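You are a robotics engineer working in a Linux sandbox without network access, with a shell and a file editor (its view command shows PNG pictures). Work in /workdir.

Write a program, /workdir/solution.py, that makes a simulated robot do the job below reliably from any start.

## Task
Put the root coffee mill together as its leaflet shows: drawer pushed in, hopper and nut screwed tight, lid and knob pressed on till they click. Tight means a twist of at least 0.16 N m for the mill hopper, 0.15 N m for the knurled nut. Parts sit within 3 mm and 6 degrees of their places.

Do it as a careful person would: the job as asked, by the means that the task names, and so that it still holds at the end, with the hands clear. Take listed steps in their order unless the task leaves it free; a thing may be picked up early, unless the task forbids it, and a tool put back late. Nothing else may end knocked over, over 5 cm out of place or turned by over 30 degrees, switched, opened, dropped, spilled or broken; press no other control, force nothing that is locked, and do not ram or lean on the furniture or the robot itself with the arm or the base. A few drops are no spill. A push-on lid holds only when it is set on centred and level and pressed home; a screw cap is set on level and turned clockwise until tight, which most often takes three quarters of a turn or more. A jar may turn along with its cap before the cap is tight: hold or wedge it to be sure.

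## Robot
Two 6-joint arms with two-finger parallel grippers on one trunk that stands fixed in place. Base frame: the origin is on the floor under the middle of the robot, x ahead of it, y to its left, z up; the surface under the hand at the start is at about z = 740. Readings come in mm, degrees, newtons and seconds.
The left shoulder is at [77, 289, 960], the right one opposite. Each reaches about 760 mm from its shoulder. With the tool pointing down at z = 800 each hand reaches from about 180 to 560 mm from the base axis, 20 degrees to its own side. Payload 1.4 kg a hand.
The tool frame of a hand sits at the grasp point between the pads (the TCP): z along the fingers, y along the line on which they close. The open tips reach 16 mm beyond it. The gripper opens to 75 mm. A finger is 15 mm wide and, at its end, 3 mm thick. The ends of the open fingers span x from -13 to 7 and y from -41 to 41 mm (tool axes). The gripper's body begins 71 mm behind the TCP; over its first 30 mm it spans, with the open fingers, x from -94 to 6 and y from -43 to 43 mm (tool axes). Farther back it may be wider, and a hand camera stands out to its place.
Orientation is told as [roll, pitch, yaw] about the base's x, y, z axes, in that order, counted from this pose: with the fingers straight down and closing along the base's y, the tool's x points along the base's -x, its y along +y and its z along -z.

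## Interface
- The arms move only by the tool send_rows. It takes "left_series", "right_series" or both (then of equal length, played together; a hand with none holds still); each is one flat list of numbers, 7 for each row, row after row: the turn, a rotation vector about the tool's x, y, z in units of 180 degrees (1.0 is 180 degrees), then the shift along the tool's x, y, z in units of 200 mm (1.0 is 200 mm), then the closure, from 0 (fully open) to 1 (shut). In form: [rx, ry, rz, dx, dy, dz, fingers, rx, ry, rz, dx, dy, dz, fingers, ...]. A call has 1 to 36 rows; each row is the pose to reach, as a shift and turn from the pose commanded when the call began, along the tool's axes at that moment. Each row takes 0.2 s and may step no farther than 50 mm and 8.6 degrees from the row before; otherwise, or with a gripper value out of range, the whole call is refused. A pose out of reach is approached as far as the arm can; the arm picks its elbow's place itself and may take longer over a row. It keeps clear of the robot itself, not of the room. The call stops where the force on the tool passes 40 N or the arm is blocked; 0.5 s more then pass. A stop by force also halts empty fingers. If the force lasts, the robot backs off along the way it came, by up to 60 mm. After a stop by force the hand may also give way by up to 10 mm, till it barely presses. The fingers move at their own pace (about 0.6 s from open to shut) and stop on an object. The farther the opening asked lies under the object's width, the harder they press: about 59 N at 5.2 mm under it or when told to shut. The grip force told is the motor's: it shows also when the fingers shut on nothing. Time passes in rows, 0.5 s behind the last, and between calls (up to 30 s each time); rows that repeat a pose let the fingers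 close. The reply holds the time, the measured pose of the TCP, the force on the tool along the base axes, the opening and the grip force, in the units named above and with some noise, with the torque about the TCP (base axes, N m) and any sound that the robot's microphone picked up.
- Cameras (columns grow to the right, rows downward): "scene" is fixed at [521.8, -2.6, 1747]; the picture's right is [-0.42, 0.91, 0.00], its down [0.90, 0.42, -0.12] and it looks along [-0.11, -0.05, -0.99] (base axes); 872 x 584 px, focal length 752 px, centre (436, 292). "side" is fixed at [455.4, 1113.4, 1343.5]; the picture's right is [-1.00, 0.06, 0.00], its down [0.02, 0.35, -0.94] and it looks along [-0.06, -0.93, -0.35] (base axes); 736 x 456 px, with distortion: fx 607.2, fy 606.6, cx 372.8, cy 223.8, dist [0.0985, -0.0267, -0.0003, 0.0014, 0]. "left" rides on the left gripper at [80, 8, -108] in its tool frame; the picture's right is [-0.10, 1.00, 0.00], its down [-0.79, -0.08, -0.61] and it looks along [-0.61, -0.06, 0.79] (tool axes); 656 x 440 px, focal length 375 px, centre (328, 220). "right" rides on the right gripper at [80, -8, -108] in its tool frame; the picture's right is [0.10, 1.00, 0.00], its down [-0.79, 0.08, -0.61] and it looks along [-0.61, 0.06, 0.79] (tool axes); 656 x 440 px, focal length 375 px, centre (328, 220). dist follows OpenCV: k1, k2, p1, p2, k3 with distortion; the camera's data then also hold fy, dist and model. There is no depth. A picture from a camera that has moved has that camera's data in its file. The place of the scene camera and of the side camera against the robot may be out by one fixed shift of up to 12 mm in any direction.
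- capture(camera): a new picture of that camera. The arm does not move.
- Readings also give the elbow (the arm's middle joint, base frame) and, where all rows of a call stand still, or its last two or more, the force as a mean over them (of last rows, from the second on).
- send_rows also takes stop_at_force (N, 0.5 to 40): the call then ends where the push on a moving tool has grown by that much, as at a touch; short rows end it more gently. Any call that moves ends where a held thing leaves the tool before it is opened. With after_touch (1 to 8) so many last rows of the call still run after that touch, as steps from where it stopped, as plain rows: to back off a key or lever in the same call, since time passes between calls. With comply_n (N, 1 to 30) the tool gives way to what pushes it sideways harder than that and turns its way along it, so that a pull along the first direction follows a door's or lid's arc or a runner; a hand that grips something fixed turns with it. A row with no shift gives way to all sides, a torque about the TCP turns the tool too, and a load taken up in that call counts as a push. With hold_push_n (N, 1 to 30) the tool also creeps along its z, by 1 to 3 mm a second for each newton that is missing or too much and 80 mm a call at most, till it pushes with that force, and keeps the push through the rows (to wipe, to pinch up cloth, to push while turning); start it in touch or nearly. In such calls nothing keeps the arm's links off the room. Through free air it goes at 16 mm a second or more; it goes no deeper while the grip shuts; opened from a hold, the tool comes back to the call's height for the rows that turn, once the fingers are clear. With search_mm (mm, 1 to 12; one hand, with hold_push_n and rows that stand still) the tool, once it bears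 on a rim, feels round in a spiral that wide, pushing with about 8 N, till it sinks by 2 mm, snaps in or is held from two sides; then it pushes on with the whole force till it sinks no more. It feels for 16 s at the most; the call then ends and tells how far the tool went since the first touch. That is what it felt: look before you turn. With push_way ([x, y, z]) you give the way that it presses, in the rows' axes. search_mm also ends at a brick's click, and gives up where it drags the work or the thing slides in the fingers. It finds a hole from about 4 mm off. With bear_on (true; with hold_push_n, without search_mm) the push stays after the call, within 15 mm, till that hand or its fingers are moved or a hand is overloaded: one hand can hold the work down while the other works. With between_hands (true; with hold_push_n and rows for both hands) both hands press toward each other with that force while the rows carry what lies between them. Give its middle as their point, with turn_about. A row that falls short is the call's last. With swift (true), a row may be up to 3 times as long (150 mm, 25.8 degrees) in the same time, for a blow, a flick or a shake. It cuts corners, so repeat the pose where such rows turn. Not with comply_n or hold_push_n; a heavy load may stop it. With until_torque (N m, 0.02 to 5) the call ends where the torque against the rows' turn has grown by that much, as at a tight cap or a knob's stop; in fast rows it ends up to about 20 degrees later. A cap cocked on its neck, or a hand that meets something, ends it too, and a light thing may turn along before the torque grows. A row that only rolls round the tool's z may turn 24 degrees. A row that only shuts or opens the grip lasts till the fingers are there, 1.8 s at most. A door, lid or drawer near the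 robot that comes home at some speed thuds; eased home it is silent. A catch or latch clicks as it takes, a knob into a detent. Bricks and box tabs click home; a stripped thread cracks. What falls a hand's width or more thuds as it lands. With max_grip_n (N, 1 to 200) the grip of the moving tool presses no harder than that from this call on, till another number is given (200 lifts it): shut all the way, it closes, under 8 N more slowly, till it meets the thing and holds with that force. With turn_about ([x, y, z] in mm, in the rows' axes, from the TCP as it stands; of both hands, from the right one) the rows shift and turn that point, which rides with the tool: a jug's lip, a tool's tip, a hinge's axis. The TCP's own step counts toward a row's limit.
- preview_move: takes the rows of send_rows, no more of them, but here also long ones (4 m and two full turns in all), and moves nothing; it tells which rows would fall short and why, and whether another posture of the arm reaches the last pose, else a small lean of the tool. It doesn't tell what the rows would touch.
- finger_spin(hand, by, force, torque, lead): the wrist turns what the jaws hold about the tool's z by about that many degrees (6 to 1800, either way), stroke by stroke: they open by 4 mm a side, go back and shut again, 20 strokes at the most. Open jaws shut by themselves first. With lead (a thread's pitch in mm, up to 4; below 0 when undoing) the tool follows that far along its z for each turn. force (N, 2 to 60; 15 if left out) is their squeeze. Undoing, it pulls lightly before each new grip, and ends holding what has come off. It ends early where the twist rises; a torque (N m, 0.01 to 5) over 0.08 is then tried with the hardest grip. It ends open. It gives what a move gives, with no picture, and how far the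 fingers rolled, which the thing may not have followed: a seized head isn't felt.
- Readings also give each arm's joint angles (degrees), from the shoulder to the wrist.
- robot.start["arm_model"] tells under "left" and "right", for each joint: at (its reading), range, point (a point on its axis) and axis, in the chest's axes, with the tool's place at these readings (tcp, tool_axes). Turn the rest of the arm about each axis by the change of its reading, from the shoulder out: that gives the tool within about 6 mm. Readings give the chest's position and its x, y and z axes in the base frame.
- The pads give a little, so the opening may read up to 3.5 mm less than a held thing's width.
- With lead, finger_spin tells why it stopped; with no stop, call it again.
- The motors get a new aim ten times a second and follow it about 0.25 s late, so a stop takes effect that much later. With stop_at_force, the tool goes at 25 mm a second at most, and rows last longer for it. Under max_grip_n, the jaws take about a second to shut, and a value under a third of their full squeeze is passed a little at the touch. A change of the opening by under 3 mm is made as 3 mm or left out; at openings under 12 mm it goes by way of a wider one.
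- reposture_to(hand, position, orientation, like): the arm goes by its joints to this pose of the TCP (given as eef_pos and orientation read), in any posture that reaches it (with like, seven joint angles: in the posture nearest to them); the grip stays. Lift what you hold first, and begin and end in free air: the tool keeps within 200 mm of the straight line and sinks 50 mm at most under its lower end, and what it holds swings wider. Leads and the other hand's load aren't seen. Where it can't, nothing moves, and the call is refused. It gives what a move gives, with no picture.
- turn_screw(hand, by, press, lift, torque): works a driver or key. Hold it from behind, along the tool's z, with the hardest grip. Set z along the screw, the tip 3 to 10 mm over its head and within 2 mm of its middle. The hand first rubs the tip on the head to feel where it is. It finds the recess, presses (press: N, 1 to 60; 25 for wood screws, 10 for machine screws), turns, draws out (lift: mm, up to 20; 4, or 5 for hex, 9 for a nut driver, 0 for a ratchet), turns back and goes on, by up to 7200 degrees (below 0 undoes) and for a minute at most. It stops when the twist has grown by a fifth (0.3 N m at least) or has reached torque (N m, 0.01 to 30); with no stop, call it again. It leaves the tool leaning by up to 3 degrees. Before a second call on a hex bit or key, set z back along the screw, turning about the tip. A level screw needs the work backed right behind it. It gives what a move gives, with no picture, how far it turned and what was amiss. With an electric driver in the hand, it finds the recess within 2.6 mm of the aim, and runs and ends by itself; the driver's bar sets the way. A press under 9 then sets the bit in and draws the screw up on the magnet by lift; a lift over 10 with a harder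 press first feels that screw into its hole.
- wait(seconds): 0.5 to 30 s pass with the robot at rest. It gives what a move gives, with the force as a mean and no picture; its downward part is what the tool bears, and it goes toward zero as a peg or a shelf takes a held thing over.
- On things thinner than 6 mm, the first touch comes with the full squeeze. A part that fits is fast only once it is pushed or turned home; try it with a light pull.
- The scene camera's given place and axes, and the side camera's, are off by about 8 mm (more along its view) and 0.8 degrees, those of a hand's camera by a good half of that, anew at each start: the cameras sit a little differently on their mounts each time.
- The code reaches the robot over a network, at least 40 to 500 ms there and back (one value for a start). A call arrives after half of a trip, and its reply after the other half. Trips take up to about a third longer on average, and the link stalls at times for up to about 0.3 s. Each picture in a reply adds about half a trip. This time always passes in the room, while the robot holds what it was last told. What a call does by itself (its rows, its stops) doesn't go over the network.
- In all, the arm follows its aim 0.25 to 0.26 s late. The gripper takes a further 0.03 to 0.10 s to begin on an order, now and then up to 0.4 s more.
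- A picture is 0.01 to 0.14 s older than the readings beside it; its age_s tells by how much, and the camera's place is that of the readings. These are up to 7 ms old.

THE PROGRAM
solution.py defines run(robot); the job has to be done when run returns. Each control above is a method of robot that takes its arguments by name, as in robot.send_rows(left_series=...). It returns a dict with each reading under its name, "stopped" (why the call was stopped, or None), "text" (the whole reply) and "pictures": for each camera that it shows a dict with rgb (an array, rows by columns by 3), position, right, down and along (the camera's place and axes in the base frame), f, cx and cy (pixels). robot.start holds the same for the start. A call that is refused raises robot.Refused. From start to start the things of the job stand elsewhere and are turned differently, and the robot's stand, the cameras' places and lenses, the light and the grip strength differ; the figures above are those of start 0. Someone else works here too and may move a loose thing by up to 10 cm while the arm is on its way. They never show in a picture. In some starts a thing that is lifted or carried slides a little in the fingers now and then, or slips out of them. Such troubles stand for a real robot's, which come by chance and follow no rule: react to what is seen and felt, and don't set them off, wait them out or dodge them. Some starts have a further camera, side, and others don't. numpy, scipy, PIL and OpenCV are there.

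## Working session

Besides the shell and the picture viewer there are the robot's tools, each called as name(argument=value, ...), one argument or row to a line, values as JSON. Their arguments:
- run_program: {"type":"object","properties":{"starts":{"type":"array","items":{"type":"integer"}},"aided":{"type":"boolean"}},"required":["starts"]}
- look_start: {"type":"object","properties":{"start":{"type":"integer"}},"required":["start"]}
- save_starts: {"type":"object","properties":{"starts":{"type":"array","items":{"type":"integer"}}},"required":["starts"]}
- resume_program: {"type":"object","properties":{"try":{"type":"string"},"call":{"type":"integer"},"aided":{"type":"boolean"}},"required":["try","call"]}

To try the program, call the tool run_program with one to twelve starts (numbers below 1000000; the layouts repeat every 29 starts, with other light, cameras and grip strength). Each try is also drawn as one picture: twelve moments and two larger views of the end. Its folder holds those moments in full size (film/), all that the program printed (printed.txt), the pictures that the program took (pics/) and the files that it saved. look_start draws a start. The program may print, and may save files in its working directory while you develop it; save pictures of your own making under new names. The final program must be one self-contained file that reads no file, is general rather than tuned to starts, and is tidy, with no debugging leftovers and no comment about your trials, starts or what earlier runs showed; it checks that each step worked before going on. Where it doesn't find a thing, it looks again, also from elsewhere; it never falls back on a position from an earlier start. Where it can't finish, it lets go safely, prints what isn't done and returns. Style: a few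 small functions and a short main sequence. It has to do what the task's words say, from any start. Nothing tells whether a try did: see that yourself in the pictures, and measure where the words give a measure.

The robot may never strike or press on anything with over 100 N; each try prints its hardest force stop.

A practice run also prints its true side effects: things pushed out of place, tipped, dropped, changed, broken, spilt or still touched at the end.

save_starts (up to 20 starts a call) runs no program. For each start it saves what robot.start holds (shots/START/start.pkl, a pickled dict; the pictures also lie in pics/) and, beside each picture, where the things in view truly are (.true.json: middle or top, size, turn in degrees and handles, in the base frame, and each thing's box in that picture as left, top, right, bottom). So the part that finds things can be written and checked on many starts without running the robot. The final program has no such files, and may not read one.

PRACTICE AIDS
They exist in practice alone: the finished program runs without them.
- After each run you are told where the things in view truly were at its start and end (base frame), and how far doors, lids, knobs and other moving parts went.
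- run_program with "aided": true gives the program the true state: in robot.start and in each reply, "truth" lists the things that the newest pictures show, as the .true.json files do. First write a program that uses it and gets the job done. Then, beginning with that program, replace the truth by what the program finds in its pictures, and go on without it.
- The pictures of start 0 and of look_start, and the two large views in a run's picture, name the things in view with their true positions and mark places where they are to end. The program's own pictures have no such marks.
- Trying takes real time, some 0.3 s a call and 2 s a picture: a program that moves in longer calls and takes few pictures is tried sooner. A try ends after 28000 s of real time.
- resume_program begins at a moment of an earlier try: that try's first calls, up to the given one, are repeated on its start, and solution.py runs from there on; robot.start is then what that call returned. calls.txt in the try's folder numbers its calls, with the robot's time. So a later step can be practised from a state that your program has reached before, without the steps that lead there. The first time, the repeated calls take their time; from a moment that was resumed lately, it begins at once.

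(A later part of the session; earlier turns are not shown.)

```bash
cd /workdir && ls -la src dev && wc -l src/*.py && cat src/8_job.py
```

```text
dev:
total 140
drwxr-xr-x 2 agent agent  4096 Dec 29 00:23 .
drwxr-xr-x 8 agent agent  4096 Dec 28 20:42 ..
-rw-r--r-- 1 agent agent  3843 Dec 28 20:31 ba.py
-rwxr-xr-x 1 agent agent   241 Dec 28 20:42 build.sh
-rw-r--r-- 1 agent agent  3373 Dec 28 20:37 fing.py
-rw-r--r-- 1 agent agent  3091 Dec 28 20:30 geo.py
-rw-r--r-- 1 agent agent   842 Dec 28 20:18 kin.py
-rw-r--r-- 1 agent agent  2676 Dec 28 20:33 lib0.py
-rw-r--r-- 1 agent agent  6906 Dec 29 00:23 log.py
-rw-r--r-- 1 agent agent  1818 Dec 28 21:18 ov.py
-rw-r--r-- 1 agent agent   979 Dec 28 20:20 rd.py
-rw-r--r-- 1 agent agent  2830 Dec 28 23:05 refine.py
-rw-r--r-- 1 agent agent 66924 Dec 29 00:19 sol.py
-rw-r--r-- 1 agent agent  1795 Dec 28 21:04 tdet.py
-rw-r--r-- 1 agent agent  1637 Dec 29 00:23 tplan.py
-rwxr-xr-x 1 agent agent   271 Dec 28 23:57 tq.sh
-rw-r--r-- 1 agent agent  5019 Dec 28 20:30 vis.py

src:
total 100
drwxr-xr-x 2 agent agent  4096 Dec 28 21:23 .
drwxr-xr-x 8 agent agent  4096 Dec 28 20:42 ..
-rw-r--r-- 1 agent agent  4089 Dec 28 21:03 1_geometry.py
-rw-r--r-- 1 agent agent  9733 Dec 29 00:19 2_shapes.py
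-rw-r--r-- 1 agent agent 12740 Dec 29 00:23 3_vision.py
-rw-r--r-- 1 agent agent  9332 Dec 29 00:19 4_arm.py
-rw-r--r-- 1 agent agent  5737 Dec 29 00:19 5_bench.py
-rw-r--r-- 1 agent agent 16192 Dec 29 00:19 6_plan.py
-rw-r--r-- 1 agent agent 10251 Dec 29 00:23 7_hands.py
-rw-r--r-- 1 agent agent 11897 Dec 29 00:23 8_job.py
  116 src/1_geometry.py
  196 src/2_shapes.py
  237 src/3_vision.py
  182 src/4_arm.py
  109 src/5_bench.py
  288 src/6_plan.py
  221 src/7_hands.py
  285 src/8_job.py
 1634 total


# ---------------------------------------------------------------- the steps of the job

UP = np.array([0, 0, 1.0])
# Heights over the table at which a part can catch on its way down, and last the one at which it rests.
LEDGES = {'spindle': (80, 64.2), 'burr': (88.5, 82), 'hopper': (93, 86), 'lid': (167.7, 159.6, 153.5, 127.5),
          'spacer': (167.7, 159.6, 153.5, 142.7), 'crank': (167.7, 159.6, 152.8), 'nut': (171, 167),
          'knob': (178.5, 166)}
# Where to try next when it has caught: along and across the line of sight, and turned.
SEEKING = [(0, 0, 0), (0, 0, 0), (1, 0, 5), (-1, 0, -5), (0, 1, 0), (0, -1, 0), (2, 0, 10), (-2, 0, -10),
           (1, 1, 5), (-1, -1, -5), (1, -1, 0), (-1, 1, 0)]
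TWIST = {'hopper': 0.3, 'nut': 0.3}    # N m; about twice what counts as tight
SQUEEZE = {'hopper': 20, 'nut': 40}


def at_height(pose, height):
    return shift(z=TABLE + height - pose[2, 3]) @ pose


def fetch(hands, name):
    """Takes a part and brings it before its seat, having set aside what is in the way."""
    for _ in range(10):
        if hands.held:
            hands.carry_to(shift(*hands.bench.mill[:3, :3] @ SEATS[name][1]) @ hands.carry.goal)
            return
        carry = hands.planner.next_carry(name)
        hands.use(carry.arm)
        if hands.inspect(carry.name) < 12:
            hands.take(carry)
            if carry.goal[2, 3] < TABLE + 5:
                hands.put_down(carry.goal)
    raise Trouble(f'the way for the {name} could not be cleared')


def lower(hands, name):
    """Lets the held part down onto its seat; where it catches, lifts it and tries a little aside."""
    arm, ledges, goal = hands.arm, np.array(LEDGES[name]), hands.carry.goal
    ledge, beyond = ledges[0], 0.0
    if (arm.pose @ hands.in_hand)[2, 3] - TABLE > ledge + 30:
        hands.line_up(at_height(goal, 176), (2, 4, 2))
        arm.move(at_height(goal, ledge + 9), hands.in_hand, speed=6)
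    for along, across, turn in SEEKING:
        sight = goal[:3, 3] - (arm.pose @ arm.mount)[:3, 3]
        step, turn = (1.7, 0) if ledge == ledges[0] else (0.9, turn * (name == 'crank'))
        aside = apply(spin('z', bearing(sight)), [(step * along - beyond, step * across, 0)])[0]
        aim = shift(*aside) @ goal @ spin('z', turn)
        hands.line_up(at_height(aim, ledge + 6), (0.9, 3.5, 1.2))
        for depth in np.linspace(ledge, ledges[-1] - 5, int((ledge - ledges[-1]) / 22) + 2)[1:]:
            arm.move(at_height(aim, depth), hands.in_hand, speed=2.5, free=False)
            height = hands.locate()[2, 3]
            if height > depth + 8:
                break
        ledge = ledges[abs(ledges - height).argmin()]
        if ledge == ledges[-1]:
            return
        if ledge == ledges[0]:
            beyond = np.clip(0.7 * (height - ledge) * norm(sight[:2]) / max(-sight[2], 50), -2.5, 2.5)
        arm.move(at_height(aim, ledge + 6), hands.in_hand, speed=4)
    raise Trouble(f'the {name} does not go on')


def leave(hands, name):
    """Lets a part go on the mill and lifts the hand off it."""
    if hands.held:
        hands.bench.fitted[name] = hands.release()
    hands.arm.move(shift(z=35) @ hands.arm.pose)


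def check(hands, name, seat):
    """Looks whether a part sits on its seat, given in the mill's frame."""
    bench = hands.bench
    pose = hands.see_fitted(name)
    if pose is None or norm(pose[:3, 3] - seat[:3, 3]) > 2:
        middle = apply(bench.mill @ seat, corners_of(SHAPES[name])).max(0) * UP + (bench.mill @ seat)[:3, 3] * (1, 1, 0)
        hands.travel(hands.planner.viewpoint(hands.arm, middle, 160, [name]))
        pose = hands.see_fitted(name)
    if pose is None:
        del bench.fitted[name]
        raise Trouble(f'the {name} is not on the mill')
    if norm(pose[:3, 3] - seat[:3, 3]) > 2.5 or tilt_of(pose) > (12 if name == 'crank' else 5):
        raise Trouble(f'the {name} is not home')
    if name not in ('crank', 'knob'):
        bench.fitted[name] = bench.mill @ seat @ spin('z', 90 * round(yaw_of(inv(seat) @ pose) / 90))


def reach(hands, name, tool, hold):
    """Brings the open hand around a part on the mill; tool is the TCP pose in the frame of its seat."""
    arm, bench = hands.arm, hands.bench
    arm.set_gap(hold.opening)
    for above in (25, 0):
        grip = upright(*bench.fitted[name][:3, 3], yaw_of(bench.mill)) @ tool
        if above:
            hands.travel(shift(z=above) @ grip)
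        else:
            arm.move(grip)
        hands.see_fitted(name)
    arm.settle(upright(*bench.fitted[name][:3, 3], yaw_of(bench.mill)) @ tool, (2, 2.5, 2))


def bring(hands, name):
    """Has a part in hand on its seat: fetches it, or takes hold again where an earlier go left it."""
    bench, carry = hands.bench, hands.carry
    if name not in bench.fitted:
        fetch(hands, name)
        lower(hands, name)
        return
    hands.use(carry.arm)
    reach(hands, name, spin('z', yaw_of(inv(bench.mill) @ carry.goal)) @ carry.tool, carry.hold)
    hands.grip(name, carry.hold)
    hands.held, hands.in_hand = name, inv(hands.arm.pose) @ upright(*bench.fitted.pop(name)[:3, 3], yaw_of(carry.goal))
    hands.gripped = hands.in_hand
    if hands.locate()[2, 3] > LEDGES[name][-1] + 2:
        lower(hands, name)


def set_on(hands, name):
    bring(hands, name)
    leave(hands, name)
    check(hands, name, shift(z=-2 * (name == 'burr')) @ SEATS[name][0])


def press_on(hands, name):
    """Sets a part on and presses it, harder and harder, till it clicks."""
    bring(hands, name)
    arm = hands.arm
    rest, place = arm.command, arm.pose @ hands.in_hand
    for force in range(4, 45, 4):
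        arm.play(np.linspace(arm.command, rest + arm.preload(-force * UP, hands.in_hand), 5)[1:])
        gone = difference(arm.pose @ hands.in_hand, place)
        if arm.reply.get('heard') or arm.reply['stopped'] or norm(gone[:2]) > 12 or gone[2] < -20:
            break
    if not arm.reply['stopped']:
        arm.play(np.linspace(arm.command, rest, 8)[1:])
    hands.locate()
    leave(hands, name)
    check(hands, name, SEATS[name][0])


def slide_in(hands, name):
    """Slides the drawer in as far as the grip allows, then pushes it home with the fingertips."""
    bench, out = hands.bench, hands.bench.mill[:3, 0]
    home = shift(19, 0, 11.2)
    if name not in bench.fitted:
        fetch(hands, name)
        goal = hands.carry.goal
        hands.line_up(shift(*51 * out) @ goal, (0.9, 1.2, 0.8))
        hands.arm.move(shift(*35 * out) @ goal, hands.in_hand, speed=3, free=False)
        if hands.locate()[0, 3] > SEATS[name][0][0, 3] + 42:
            raise Trouble('the drawer does not go in')
        hands.arm.move(shift(z=-1.5) @ goal, hands.in_hand, speed=5, free=False)
        hands.locate()
        leave(hands, name)
    arm, tool = hands.planner.drawer_push()
    hands.use(arm)
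    arm.set_gap(30)
    hands.travel(shift(*(bench.fitted[name][:3, 3] - (bench.mill @ home)[:3, 3]) @ out * out + 16 * out) @ tool)
    hands.see_mill(arm.look(), unsure=[name])
    arm.move(shift(*-2 * out) @ tool, speed=4, free=False)
    rest = arm.command
    arm.play(np.linspace(rest, rest + arm.preload(-7 * out, FINGERTIP), 7)[1:])
    arm.play(np.linspace(arm.command, rest, 5)[1:])
    arm.move(shift(*30 * out) @ tool)
    bench.fitted[name] = bench.mill @ home
    hands.travel(hands.planner.viewpoint(arm, apply(bench.mill, [(52, 0, 35)])[0], 170, [name]))
    check(hands, name, home)


def twist(hands, angle, torque):
    """Turns what the fingers hold about the spindle, bearing lightly down; tells whether the torque stopped it."""
    arm = hands.arm
    path = arm.joints_for(hands.bench.about_axis(np.linspace(0, angle, int(abs(angle) / 6) + 2)[1:]) @ arm.pose)
    bearing_down = np.outer(np.arange(len(path)) < len(path) - 1, arm.preload(-4 * UP))
    arm.play(path + arm.droop + bearing_down, until_torque=torque)
    return bool(arm.reply['stopped'])


def tighten(hands, name, stroke):
    """Screws a cap down stroke by stroke, till it stops twice running at its seat."""
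    arm, hold, bench, stops = stroke.arm, HOLDS[name][0], hands.bench, 0
    hands.use(arm)
    reach(hands, name, stroke.tool, hold)
    for _ in range(int(3600 / stroke.angle)):
        hands.grip(name, hold, SQUEEZE[name])
        stops = stops + 1 if twist(hands, -stroke.angle, TWIST[name]) else 0
        arm.set_gap(hold.opening)
        height = bench.fitted[name][2, 3] - TABLE
        if stops >= 2 and height < SEATS[name][0][2, 3] + 1.8:
            return leave(hands, name)
        if stops >= 5:
            break
        grip = at_height(bench.mill, height) @ stroke.tool
        arm.move(grip, speed=30)
        if hands.see_fitted(name) is None:
            raise Trouble(f'the {name} is not seen')
        arm.settle(grip, (2.5, 3, 3))
    raise Trouble(f'the {name} does not screw down')


def start_thread(hands, name):
    """Sets a cap on and gives it its first part of a turn."""
    if name not in hands.bench.fitted:
        bring(hands, name)
        twist(hands, -FIRST_STROKE, TWIST[name])
        leave(hands, name)


def screw_hopper(hands, name):
    start_thread(hands, name)
    tighten(hands, name, hands.planner.stroke(name))
    check(hands, name, SEATS[name][0])


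def crank_direction(hands):
    """How far the crank is turned from the leaflet's direction."""
    pose = hands.see_fitted('crank')
    if pose is None:
        hands.travel(hands.planner.viewpoint(hands.arm, hands.bench.mill[:3, 3] + 157 * UP, 200, ['crank', 'nut']))
        pose = hands.see_fitted('crank')
    if pose is None:
        raise Trouble('the crank is not seen')
    return wrap(yaw_of(pose) - yaw_of(SEATS['crank'][0]))


def screw_nut(hands, name):
    """The spindle turns along with the nut, so the other hand stops the crank meanwhile."""
    start_thread(hands, name)
    crank_direction(hands)
    stroke, stop = hands.planner.crank_stop()
    guard = next(arm for arm in hands.arms if arm is not stroke.arm)
    hands.use(guard)
    guard.set_gap(0)
    hands.travel(shift(z=30) @ stop)
    hands.see_mill(guard.look(), unsure=[name])
    guard.move(stop)
    hands.see_mill(guard.look(), unsure=[name])
    guard.settle(stop, (3, 3, 3))
    hands.bench.guard = guard
    tighten(hands, name, stroke)
    check(hands, name, SEATS[name][0])
    hands.withdraw()
    guard.set_gap(40)


def aim_crank(hands, name):
    """Turns the crank by the tight nut to where the leaflet shows it."""
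    stroke, hold = hands.planner.stroke('nut'), HOLDS['nut'][0]
    hands.use(stroke.arm)
    hands.travel(hands.planner.viewpoint(hands.arm, hands.bench.mill[:3, 3] + 157 * UP, 200, ['crank', 'nut']))
    for _ in range(7):
        angle = np.clip(-crank_direction(hands), -stroke.angle, stroke.angle)
        if abs(angle) < 2:
            return
        reach(hands, 'nut', spin('z', -(stroke.angle + angle) / 2) @ stroke.tool, hold)
        hands.grip('nut', hold, SQUEEZE['nut'])
        twist(hands, angle, TWIST['nut'])
        hands.arm.set_gap(hold.opening)
        leave(hands, 'nut')
    raise Trouble('the crank does not turn to its place')


STEPS = [(slide_in, 'drawer'), (set_on, 'spindle'), (set_on, 'burr'), (screw_hopper, 'hopper'), (press_on, 'lid'),
         (set_on, 'spacer'), (set_on, 'crank'), (screw_nut, 'nut'), (aim_crank, 'crank'), (press_on, 'knob')]


def attempt(hands, step, name):
    """Does a step; after a trouble it recovers and tries again."""
    for count in range(5):
        try:
            if count:
                hands.recover()
            return step(hands, name)
        except Trouble as trouble:
            print(f'{name}: {trouble}')
    raise Trouble(f'the {name} could not be fitted')


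def run(robot):
    hands = Hands(robot)
    try:
        for step, name in STEPS:
            attempt(hands, step, name)
    except Trouble as trouble:
        print('Not done:', trouble)
    hands.withdraw()
```

```bash
cd /workdir && cat src/1_geometry.py src/2_shapes.py src/4_arm.py
```

```text
"""Assembles the root coffee mill.

The scene camera finds the mill and its parts. The hand cameras fit edge models of them, which
also tells how far each arm truly is from its readings. Lengths are in mm, angles in degrees.
"""
from dataclasses import dataclass, field

import cv2
import numpy as np
from numpy.linalg import inv, norm
from scipy.spatial.transform import Rotation

TABLE = 740.0


class Trouble(Exception):
    """A step did not work."""


# ---------------------------------------------------------------- frames and kinematics

def shift(x=0.0, y=0.0, z=0.0):
    """4x4 translation; takes arrays too."""
    xyz = np.stack(np.broadcast_arrays(x, y, z), -1)
    pose = np.tile(np.eye(4), xyz.shape[:-1] + (1, 1))
    pose[..., :3, 3] = xyz
    return pose


def spin(axis, angle):
    """4x4 rotation about 'x', 'y' or 'z'; takes an array of angles too."""
    i, j = {'x': (1, 2), 'y': (2, 0), 'z': (0, 1)}[axis]
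    angle = np.radians(angle)
    pose = np.tile(np.eye(4), angle.shape + (1, 1))
    pose[..., i, i] = pose[..., j, j] = np.cos(angle)
    pose[..., j, i], pose[..., i, j] = np.sin(angle), -np.sin(angle)
    return pose


def from_vector(vector):
    """Pose from a shift and a rotation vector."""
    pose = shift(*vector[:3])
    pose[:3, :3] = Rotation.from_rotvec(vector[3:], degrees=True).as_matrix()
    return pose


def to_vector(pose):
    return np.concatenate([pose[..., :3, 3], Rotation.from_matrix(pose[..., :3, :3]).as_rotvec(degrees=True)], -1)


def difference(goal, pose):
    """Shift and turn from a pose to a goal, in base axes."""
    return np.concatenate([(goal - pose)[..., :3, 3], to_vector(goal @ inv(pose))[..., 3:]], -1)


def apply(pose, points):
    return np.asarray(points) @ np.swapaxes(pose[..., :3, :3], -1, -2) + pose[..., None, :3, 3]


def upright(x, y, z=TABLE, yaw=0.0):
    return shift(x, y, z) @ spin('z', yaw)


def bearing(vector):
    return np.degrees(np.arctan2(vector[..., 1], vector[..., 0]))


def yaw_of(pose):
    return bearing(pose[..., :2, 0])


def tilt_of(pose):
    return np.degrees(np.arccos(np.clip(pose[2, 2], -1, 1)))


def wrap(angle, period=360):
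    return (angle + period / 2) % period - period / 2


DOWN = spin('y', 180)
SHOULDER = {'left': np.array([60.0, 300.0, 960.0]), 'right': np.array([60.0, -300.0, 960.0])}
UPPER_ARM, FOREARM, STRAIGHT_ELBOW = 264.0, np.hypot(245, 60), 13.76
WRIST, WRIST_TO_TCP = 74.1, shift(44, 0, 166.2)
JOINT_LOW = np.array([-140, -80, STRAIGHT_ELBOW + 5, -87, -87, -117])
JOINT_HIGH = np.array([140, 115, 170, 87, 87, 117])


def forward(side, q):
    """TCP pose at these six joint angles."""
    q = np.moveaxis(q, -1, 0)
    return (shift(*SHOULDER[side]) @ spin('z', q[0]) @ shift(20) @ spin('y', q[1]) @ shift(z=UPPER_ARM)
            @ spin('y', q[2] - 90) @ shift(245, 0, 60) @ spin('y', q[3] - 90) @ shift(z=-WRIST)
            @ spin('x', q[4]) @ spin('z', -q[5]) @ DOWN @ WRIST_TO_TCP)


def inverse(side, pose):
    """Joint angles for TCP poses; an elbow under STRAIGHT_ELBOW tells how far a pose is out of reach."""
    wrist = (pose @ inv(WRIST_TO_TCP))[..., :3, 3] - SHOULDER[side]
    base = bearing(wrist)
    local = spin('z', -base) @ pose
    lean = np.arctan2(local[..., 0, 2], -local[..., 2, 2])
    out = norm(wrist[..., :2], axis=-1) - 20 - WRIST * np.sin(lean)
    up = wrist[..., 2] + WRIST * np.cos(lean)
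    cosine = (out ** 2 + up ** 2 - UPPER_ARM ** 2 - FOREARM ** 2) / (2 * UPPER_ARM * FOREARM)
    bend = np.arccos(np.clip(cosine, -1, 1))
    shoulder = np.degrees(np.arctan2(out, up) - np.arctan2(FOREARM * np.sin(bend), UPPER_ARM + FOREARM * np.cos(bend)))
    elbow = np.degrees(bend) + STRAIGHT_ELBOW - 100 * np.maximum(cosine - 1, 0)
    hand = spin('y', np.degrees(lean)) @ local
    return np.stack([base, shoulder, elbow, 180 - shoulder - elbow - np.degrees(lean),
                     np.degrees(np.arcsin(np.clip(local[..., 1, 2], -1, 1))),
                     np.degrees(np.arctan2(hand[..., 0, 1], -hand[..., 0, 0]))], -1)


def room_to_limits(q):
    return np.minimum(q - JOINT_LOW, JOINT_HIGH - q).min(-1)


# ---------------------------------------------------------------- shapes of the things

@dataclass
class Box:
    colour: str
    x: tuple
    y: tuple
    z: tuple

    def corners(self):
        return np.array([(x, y, z) for x in self.x for y in self.y for z in self.z], float)

    def hides(self, points, rays):
        low, high = np.array([self.x, self.y, self.z]).T
        a, b = (low + 0.12 - points) / rays, (high - 0.12 - points) / rays
        return np.maximum(np.minimum(a, b).max(1), 0) < np.minimum(np.maximum(a, b).min(1), 1)

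    def holds(self, points):
        low, high = np.array([self.x, self.y, self.z]).T
        return ((points > low) & (points < high)).all(1)

    def distance(self, points):
        low, high = np.array([self.x, self.y, self.z]).T
        return signed_distance(np.maximum(low - points, points - high))

    def edges(self, eye):
        corners = self.corners()
        return [line(corners[i], corners[i | bit]) for bit in (1, 2, 4) for i in range(8) if not i & bit]


@dataclass
class Round:
    """A cylinder, tube or cone about z. rims names its sharp circles: b(ottom), t(op), h(ole)."""
    colour: str
    z: tuple
    radius: tuple
    rims: str = ''
    hole: float = 0.0
    x: float = 0.0

    def corners(self):
        return np.vstack([circle(r, z, self.x, 24)[:, :3] for r, z in zip(self.radius, self.z)])

    def hides(self, points, rays):
        flat, along = points[:, :2] - (self.x, 0), rays[:, :2]
        a, b = ((z - points[:, 2]) / rays[:, 2] for z in (self.z[0] + 0.12, self.z[1] - 0.12))
        enter, leave = np.maximum(np.minimum(a, b), 0), np.minimum(np.maximum(a, b), 1)
        nearest = np.clip(-(flat * along).sum(1) / (along ** 2).sum(1), enter, np.maximum(enter, leave))
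        hit, widest = False, 0
        for t in (nearest, enter, leave):
            radius = norm(flat + along * t[:, None], axis=1)
            hit |= radius < np.interp(points[:, 2] + t * rays[:, 2], self.z, self.radius) - 0.2
            widest = np.maximum(widest, radius)
        return (enter < leave) & hit & (widest > self.hole + 0.12)

    def distance(self, points):
        x, y, z = points.T
        return signed_distance(np.c_[np.hypot(x - self.x, y) - max(self.radius),
                                     np.maximum(self.z[0] - z, z - self.z[1])])

    def edges(self, eye):
        (z0, z1), (r0, r1) = self.z, self.radius
        rims = {'b': (r0, z0), 't': (r1, z1), 'h': (self.hole, z1)}
        found = [circle(*rims[rim], self.x) for rim in self.rims]
        cosine = (r0 + (r1 - r0) * (eye[2] - z0) / (z1 - z0)) / np.hypot(eye[0] - self.x, eye[1])
        for sign in (-1, 1) if abs(cosine) < 1 else ():
            angle = np.arctan2(eye[1], eye[0] - self.x) + sign * np.arccos(cosine)
            ends = [(self.x + r * np.cos(angle), r * np.sin(angle), z) for r, z in zip(self.radius, self.z)]
            found.append(line(*ends))
        return found


@dataclass
class Placed:
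    """A whole shape as one solid of a larger shape."""
    shape: list
    pose: np.ndarray

    def hides(self, points, rays):
        return hidden(points, (points + rays)[0], [(self.shape, self.pose)])

    def edges(self, eye):
        edges = outline(self.shape, apply(inv(self.pose), [eye])[0])
        return [np.c_[apply(self.pose, edges[:, :3]), edges[:, 3:] @ self.pose[:3, :3].T]]


def signed_distance(beyond):
    return norm(np.maximum(beyond, 0), axis=1) + np.minimum(beyond.max(1), 0)


def corners_of(shape):
    return np.vstack([solid.corners() for solid in shape])


def line(a, b, step=1.5):
    """Points along a line, each with its direction."""
    a, b = np.array(a, float), np.array(b, float)
    count = max(2, int(norm(b - a) / step))
    points = a + np.outer((np.arange(count) + 0.5) / count, b - a)
    return np.c_[points, np.tile((b - a) / norm(b - a), (count, 1))]


def circle(radius, z, x=0.0, count=None):
    angle = np.linspace(0, 2 * np.pi, count or int(4.5 * radius + 8), endpoint=False)
    cos, sin = np.cos(angle), np.sin(angle)
    return np.c_[x + radius * cos, radius * sin, z + 0 * cos, -sin, cos, 0 * cos]


def lathe(colour, profile):
    """A smooth body from (z, radius) pairs."""
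    return [Round(colour, (z0, z1), (r0, r1), 'b' if z0 == 0 else '')
            for (z0, r0), (z1, r1) in zip(profile, profile[1:])]


def hidden(points, eye, things):
    """Which points the (shape, pose) pairs hide from the eye."""
    result = np.zeros(len(points), bool)
    for shape, pose in things:
        local = apply(inv(pose), points)
        rays = apply(inv(pose), [eye]) - local + 1e-7
        for solid in shape:
            result |= solid.hides(local, rays)
    return result


def outline(shape, eye):
    """Edge points of a shape with their directions; seams between flush boxes are left out."""
    boxes = [solid for solid in shape if isinstance(solid, Box)]
    found = [edge for solid in shape if not isinstance(solid, Box) for edge in solid.edges(eye)]
    if boxes:
        edges = np.vstack([edge for box in boxes for edge in box.edges(eye)])
        a, b = np.roll(edges[:, 3:], 1, 1) * 0.05, np.roll(edges[:, 3:], 2, 1) * 0.05
        filled = sum(np.any([box.holds(edges[:, :3] + step) for box in boxes], 0).astype(int)
                     for step in (a + b, a - b, b - a, -a - b))
        found.append(edges[filled % 2 == 1])
    return np.vstack(found)


BODY = [Box('wood', (-53.9, 53.9), (-53.9, 53.9), (0, 7.6)), Box('wood', (-44, 44), (-26, 26), (7.6, 11.2)),
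        Box('wood', (-44, 44), (-44, -26), (7.6, 70.4)), Box('wood', (-44, 44), (26, 44), (7.6, 70.4)),
        Box('wood', (-44, -34), (-26, 26), (11.2, 45.2)), Box('wood', (-44, 44), (-26, 26), (45.2, 70.4)),
        Box('wood', (44, 44.2), (-25.3, 25.3), (52, 63.7)), Box('wood', (-50, 50), (-50, 50), (70.4, 80)),
        Round('steel', (80, 87.9), (23.05, 23.05), 'th', 19.2)]
LUGS = [Box('iron', (-11, 11), (-75, -53), (0, 2)), Box('iron', (-11, 11), (53, 75), (0, 2))]
BLOCK = [Box('wood', (-28, 28), (-28, 28), (0, 16.7))]
LEAFLET, LEAFLET_LEAN = [Box('paper', (-150, 0), (-210, 210), (0, 320))], spin('y', -34)
SHELF = [Box('dark', (-80, 160), (-410, 410), (TABLE, 893))]
PIN = 65.5    # from the spindle to the crank's pin
SHAPES = {
    'drawer': [Box('wood', (-49, 25.2), (-25, -21.5), (0, 30)), Box('wood', (-49, 25.2), (21.5, 25), (0, 30)),
               Box('wood', (-49, -45.2), (-21.5, 21.5), (0, 30)), Box('wood', (-45.2, 25.2), (-21.5, 21.5), (0, 3.5)),
               Box('wood', (25.2, 31.7), (-29, 29), (0, 35.6)), Round('gold', (13, 23), (6.5, 6.5), x=42)],
    'spindle': [Round('steel', (0, 16.4), (4, 4), 'b'), Round('steel', (16.4, 34), (12.3, 7.3), 'bt'),
                Round('steel', (34, 89.3), (6, 6), 'bt'), Box('steel', (-3.6, 3.6), (-3.6, 3.6), (89.3, 95.4)),
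                Round('steel', (96.2, 102.3), (2.9, 2.9), 'b'), Round('steel', (102.3, 103.5), (2.9, 2), 't')],
    'burr': [Round('iron', (0, 16), (18.9, 18.9), 'bth', 14.9)],
    'hopper': [Round('red', (0, 50), (29, 29), 'bth', 26)],
    'lid': [Round('iron', (0, 4.7), (25.6, 25.6), 'b'), Round('iron', (4.7, 8.7), (29, 29), 'bt', 6.3),
            Round('iron', (8.7, 17.7), (13, 13), 'bth', 6.3)],
    'spacer': [Round('steel', (0, 9), (11.1, 11.1), 'bth', 7.1)],
    'crank': [Box('iron', (-10, -3.85), (-10, 10), (0, 7.8)), Box('iron', (3.85, 10), (-10, 10), (0, 7.8)),
              Box('iron', (-3.85, 3.85), (-10, -3.85), (0, 7.8)), Box('iron', (-3.85, 3.85), (3.85, 10), (0, 7.8)),
              Box('iron', (10, 74), (-6.2, 6.2), (0.9, 6.9)), Round('steel', (6.9, 22), (3, 3), 'b', x=PIN),
              Round('steel', (22, 25.5), (3, 2), 't', x=PIN)],
    'nut': [Round('gold', (0, 10.8), (12.4, 12.4), 'bt'), Round('gold', (10.8, 13), (8.9, 7.8), 'b'),
            *lathe('gold', [(13, 7.8), (15.5, 5.6), (17, 1.5)])],
    'knob': lathe('red', [(0, 8.6), (9, 11.2), (17, 12.3), (22, 11.9), (26, 9.5), (29, 3)]),
}

# One finger as the hand camera sees it, in tool axes, y counted from its pad.
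FINGER = np.array([(-46, 2, -30), (-7.9, -0.3, 13.1), (4.6, 0.3, 16.2), (6, 2.6, 15.3), (5.9, 7.5, -11.8),
                   (6.2, 23.2, -50.3), (6.2, 24, -70), (6.2, 0, -70), (-60, 0, -45)])
RAIL = np.array([(x, y, z) for x in (7, -10) for y in (-70, 70) for z in (-56, -90)])
SHUT_HAND = [Box('dark', (-20, 7), (-7, 7), (-5, 16)), Box('dark', (-47, 7), (-16, 16), (-30, -5)),
             Box('dark', (-94, 7), (-25, 25), (-55, -30)), Box('dark', (-94, 7), (-47, 47), (-260, -55)),
             Box('dark', (7, 108), (-25, 25), (-140, -95))]
MOUNT = {side: shift(79.85, 7.95 * sign, -108.2) @ spin('z', 90 + 5.6 * sign) @ spin('x', -37.72)
         for side, sign in (('left', 1), ('right', -1))}


def fingers(gap):
    return [(FINGER + (0, gap / 2, 0)) * (1, sign, 1) for sign in (-1, 1)]


def hand_points(gap, mount):
    """Points on the hand in tool axes, and the room that each needs."""
    levels = np.array([-15, -7, 2, 12, 22, 32, 42, 52])
    front, thick = np.interp(levels, (-15, 30, 52), (-9, -47, -92)), np.interp(levels, (-15, 12, 52), (3.5, 7.5, 24))
    finger = [(x, sign * (gap / 2 + y), -z) for z, far, outer in zip(levels, front, thick) for sign in (-1, 1)
              for x in np.linspace(6, far, int(3 - far / 14)) for y in (0, outer)]
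    palm = [(x, y, -71) for x in np.linspace(-94, 6, 7) for y in np.linspace(-45, 45, 7)]
    wrist = [circle(radius, z, -44, 12)[:, :3] for radius, z in ((45, -100), (35, -140), (50, -190), (50, -240))]
    camera = apply(mount, Box('dark', (-11, 11), (-11, 11), (-24, -2)).corners())
    points = np.vstack([finger, palm, *wrist, camera, [(x, 0, -114) for x in range(0, 80, 15)]])
    return points, np.where(np.arange(len(points)) < len(finger), 1.0, 4.0)


# ---------------------------------------------------------------- the arms

ROW_LIMIT = np.array([45.0, 8.0])
STIFFNESS = np.array([80, 80, 80, 10, 10, 10.0])    # N m per radian
# How far the arm may be from its readings: six joint offsets and the shift of its base.
ERROR_SPREAD = np.array([2, 2, 2, 2, 2, 2, 15, 15, 3.0])


def jacobian(function, x):
    """How a pose follows the entries of x, in base axes."""
    return difference(function(x + 1e-3 * np.eye(len(x))), function(x)).T / 1e-3


def step_sizes(poses):
    """Length and turn of each step of a path."""
    steps = to_vector(inv(poses[:-1]) @ poses[1:])
    return np.c_[norm(steps[:, :3], axis=1), norm(steps[:, 3:], axis=1)]


def resample(path, marks, places):
    return np.stack([np.interp(places, marks, joint) for joint in path.T], -1)


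class Arm:
    """An arm with its readings, the estimate of its errors, and moves that make up for its friction."""

    def __init__(self, robot, side):
        self.robot, self.side = robot, side
        self.errors, self.doubt = np.zeros(len(ERROR_SPREAD)), np.diag(ERROR_SPREAD ** 2)
        self.closure, self.mount = 0.0, MOUNT[side]
        self.read(robot.start)
        self.seen_at = self.command = self.q
        self.droop, self.droop_doubt = np.zeros(6), 0.1

    def read(self, reply):
        side = self.side
        sign = 1 if side == 'right' else -1
        q = np.delete(reply[side + '_joint angles'], 2) * (sign, 1, 1, 1, -sign, sign) + (0, 0, 0, 0, 90 * sign, 0)
        follow = jacobian(lambda angles: forward(side, angles), q)[:3]
        missing = reply[side + '_eef_pos'] - forward(side, q)[:3, 3]
        self.q = q + follow.T @ np.linalg.solve(follow @ follow.T + np.eye(3), missing)
        self.gap, self.force = reply[side + '_finger_gap'], np.array(reply[side + '_contact_force'])
        self.reply = reply

    def pose_at(self, q, errors=None):
        """True TCP pose at these joint readings."""
        errors = self.errors if errors is None else errors
        return shift(*errors[..., 6:9].T) @ forward(self.side, q + errors[..., :6])

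    def joints_for(self, poses):
        return inverse(self.side, shift(*-self.errors[6:9]) @ poses) - self.errors[:6]

    @property
    def pose(self):
        return self.pose_at(self.q)

    def play(self, aims, **options):
        """Commands joint angles, one row each unless they lie too far apart."""
        aims = np.vstack([self.command, aims])
        marks = np.r_[0, np.cumsum(np.ceil((step_sizes(forward(self.side, aims)) / ROW_LIMIT).max(1) + 1e-6))]
        poses = forward(self.side, resample(aims, marks, np.arange(marks[-1] + 1)))
        self.command = aims[-1]
        for first in range(0, len(poses) - 1, 36):
            moves = to_vector(inv(poses[first]) @ poses[first + 1:first + 37])
            rows = np.c_[moves[:, 3:] / 180, moves[:, :3] / 200, np.full(len(moves), self.closure)]
            self.read(self.robot.send_rows(**{self.side + '_series': rows.ravel().tolist()}, **options))
            if self.reply['stopped']:
                self.command, self.droop_doubt = self.q + self.droop, 9.0
                break

    def tremor(self, rows):
        """A fading to and fro of the command, about as wide as the joints' friction, which keeps them from sticking."""
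        reach = norm(self.pose[:2, 3] - SHOULDER[self.side][:2])
        fading = np.interp(np.arange(rows), (rows - 13, rows - 2, rows - 1), (1.3, 0.9, 0))
        signs = (-1.0) ** (np.arange(rows)[::-1] + 1 >> 1)
        return np.outer(fading * signs, (0.35, 0.5 + 0.0021 * reach, -0.95, 0.85, 0.75, 0.55))

    def follow(self, path, speed=30.0, free=True):
        """Follows joint angles at so many mm a row. A move that ends free shows how far the arm droops."""
        start = self.command - self.droop
        path = np.vstack([start, path])
        path = resample(path, np.arange(len(path)), np.linspace(0, len(path) - 1, 4 * len(path) - 3))
        marks = np.r_[0, np.cumsum((step_sizes(forward(self.side, path)) / (speed, speed / 4.5)).max(1) + 1e-6)]
        count = int(marks[-1]) + 2
        pace = np.r_[np.minimum(np.minimum(np.arange(count), np.arange(count)[::-1]) + 1, 3), np.zeros(12)]
        aims = resample(path, marks, marks[-1] * np.cumsum(pace) / pace.sum()) + self.droop
        rows = len(aims) if speed < 15 else 13
        aims[-rows:] += self.tremor(rows)
        self.play(aims)
        if self.reply['stopped']:
            raise Trouble(f'the {self.side} arm was stopped: {self.reply["stopped"]}')
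        self.droop_doubt += 0.06 ** 2 + (0.02 * abs(path[-1] - start).max()) ** 2
        if free:
            self.droop_doubt += max(np.mean((path[-1] - self.q) ** 2) - 0.3 ** 2, 0)
            share = self.droop_doubt / (self.droop_doubt + 0.13 ** 2)
            self.droop = self.droop + share * (path[-1] - self.q)
            self.droop_doubt *= 1 - share

    def move(self, goal, point=np.eye(4), speed=8.0, free=True):
        """Moves a frame on the tool straight to a goal."""
        start = self.pose @ point
        way = to_vector(inv(start) @ goal)
        poses = np.array([start @ from_vector(way * share) for share in np.linspace(0.2, 1, 5)])
        path = self.joints_for(poses @ inv(point))
        if room_to_limits(path[-1]) < -3:
            raise Trouble(f'a pose is out of reach of the {self.side} arm')
        self.follow(path, speed, free)

    def is_at(self, goal, point, within):
        """Whether a frame on the tool is at a goal: sideways, in height and in angle."""
        error = difference(goal, self.pose @ point)
        return norm(error[:2]) < within[0] and abs(error[2]) < within[1] and norm(error[3:]) < within[2]

    def settle(self, goal, within, point=np.eye(4), tries=3):
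        droop = self.droop
        for count in range(tries):
            if not self.is_at(goal, point, within):
                self.move(goal, point)
            if count and not self.is_at(goal, point, (5, 7, 5)):
                self.droop = droop
                raise Trouble(f'the {self.side} hand is held up')

    def preload(self, force, point=np.eye(4)):
        """How far the command must lie beyond the joints for a frame on the tool to push with a force."""
        levers = jacobian(lambda q: self.pose_at(q) @ point, self.q)[:3] * np.degrees(1e-3)
        return np.degrees(force @ levers / STIFFNESS)

    def push(self, force, point=np.eye(4), rows=4):
        """Pushes with a frame on the tool, from where it is, with this force."""
        self.play(np.linspace(self.command, self.q + self.droop + self.preload(force, point), rows + 1)[1:])

    def relax(self):
        """Takes the strain out of a hand that is in touch."""
        self.play(np.linspace(self.command, self.q + self.droop, 4)[1:])

    def set_gap(self, gap, **options):
        self.closure = float(np.clip(1 - gap / 75, 0, 1))
        self.play([self.command] * 2, **options)

    def look(self):
        """A picture of the hand camera, placed by the present estimate."""
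        view = HandView(self.robot.capture(camera=self.side)['pictures'][self.side], self.mount, self.gap)
        view.pose = self.pose @ self.mount
        return view

    def calibrate_camera(self):
        """Finds how the camera sits on the hand from the outline of the fingers."""
        view = View(self.robot.capture(camera=self.side)['pictures'][self.side], MOUNT[self.side])
        edges = np.vstack([line(a, b) for finger in fingers(self.gap) for a, b in zip(finger[:5], finger[1:6])])
        found = fit(view, edges, np.eye(4), spread(4.5, 3, 5.5, 0.25, 0.25, 0.25))
        self.mount = inv(found.pose) @ MOUNT[self.side]
        return found.support

    def appearance(self, pose):
        """How a thing at this pose seems to move with each of the arm's errors."""
        moved = self.pose @ inv(self.pose_at(self.q, self.errors + 1e-3 * np.eye(len(self.errors)))) @ pose
        return to_vector(inv(pose) @ moved).T / 1e-3

    def observe(self, view, shape, pose, freedom, others=(), guess=None, least=0.3):
        """Fits a thing that is at this pose but for its freedom, and corrects the errors, the view and that pose.

        Returns None if the picture does not confirm the thing.
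        """
        travelled, self.seen_at = min(abs(self.q - self.seen_at).max(), 60), self.q
        self.doubt[:6, :6] += np.eye(6) * (0.07 ** 2 + (0.01 * travelled) ** 2)
        follow = self.appearance(pose)
        doubt = follow @ self.doubt @ follow.T + freedom
        found = fit(view, shape, pose if guess is None else guess, doubt, others)
        if found.support < least:
            return None
        in_tool, start, offset = inv(self.pose) @ found.pose, self.errors, np.zeros(6)
        noise = inv(found.certainty / 3 + 1e-4 * np.eye(6))
        for _ in range(3):
            follow, now = self.appearance(pose), pose @ from_vector(offset)
            gain = inv(follow @ self.doubt @ follow.T + freedom + noise)
            miss = to_vector(inv(now) @ self.pose @ in_tool) + follow @ (self.errors - start) + offset
            self.errors, offset = start + self.doubt @ follow.T @ gain @ miss, freedom @ gain @ miss
        self.doubt -= self.doubt @ follow.T @ gain @ follow @ self.doubt
        view.pose = self.pose @ self.mount
        return pose @ from_vector(offset)
```

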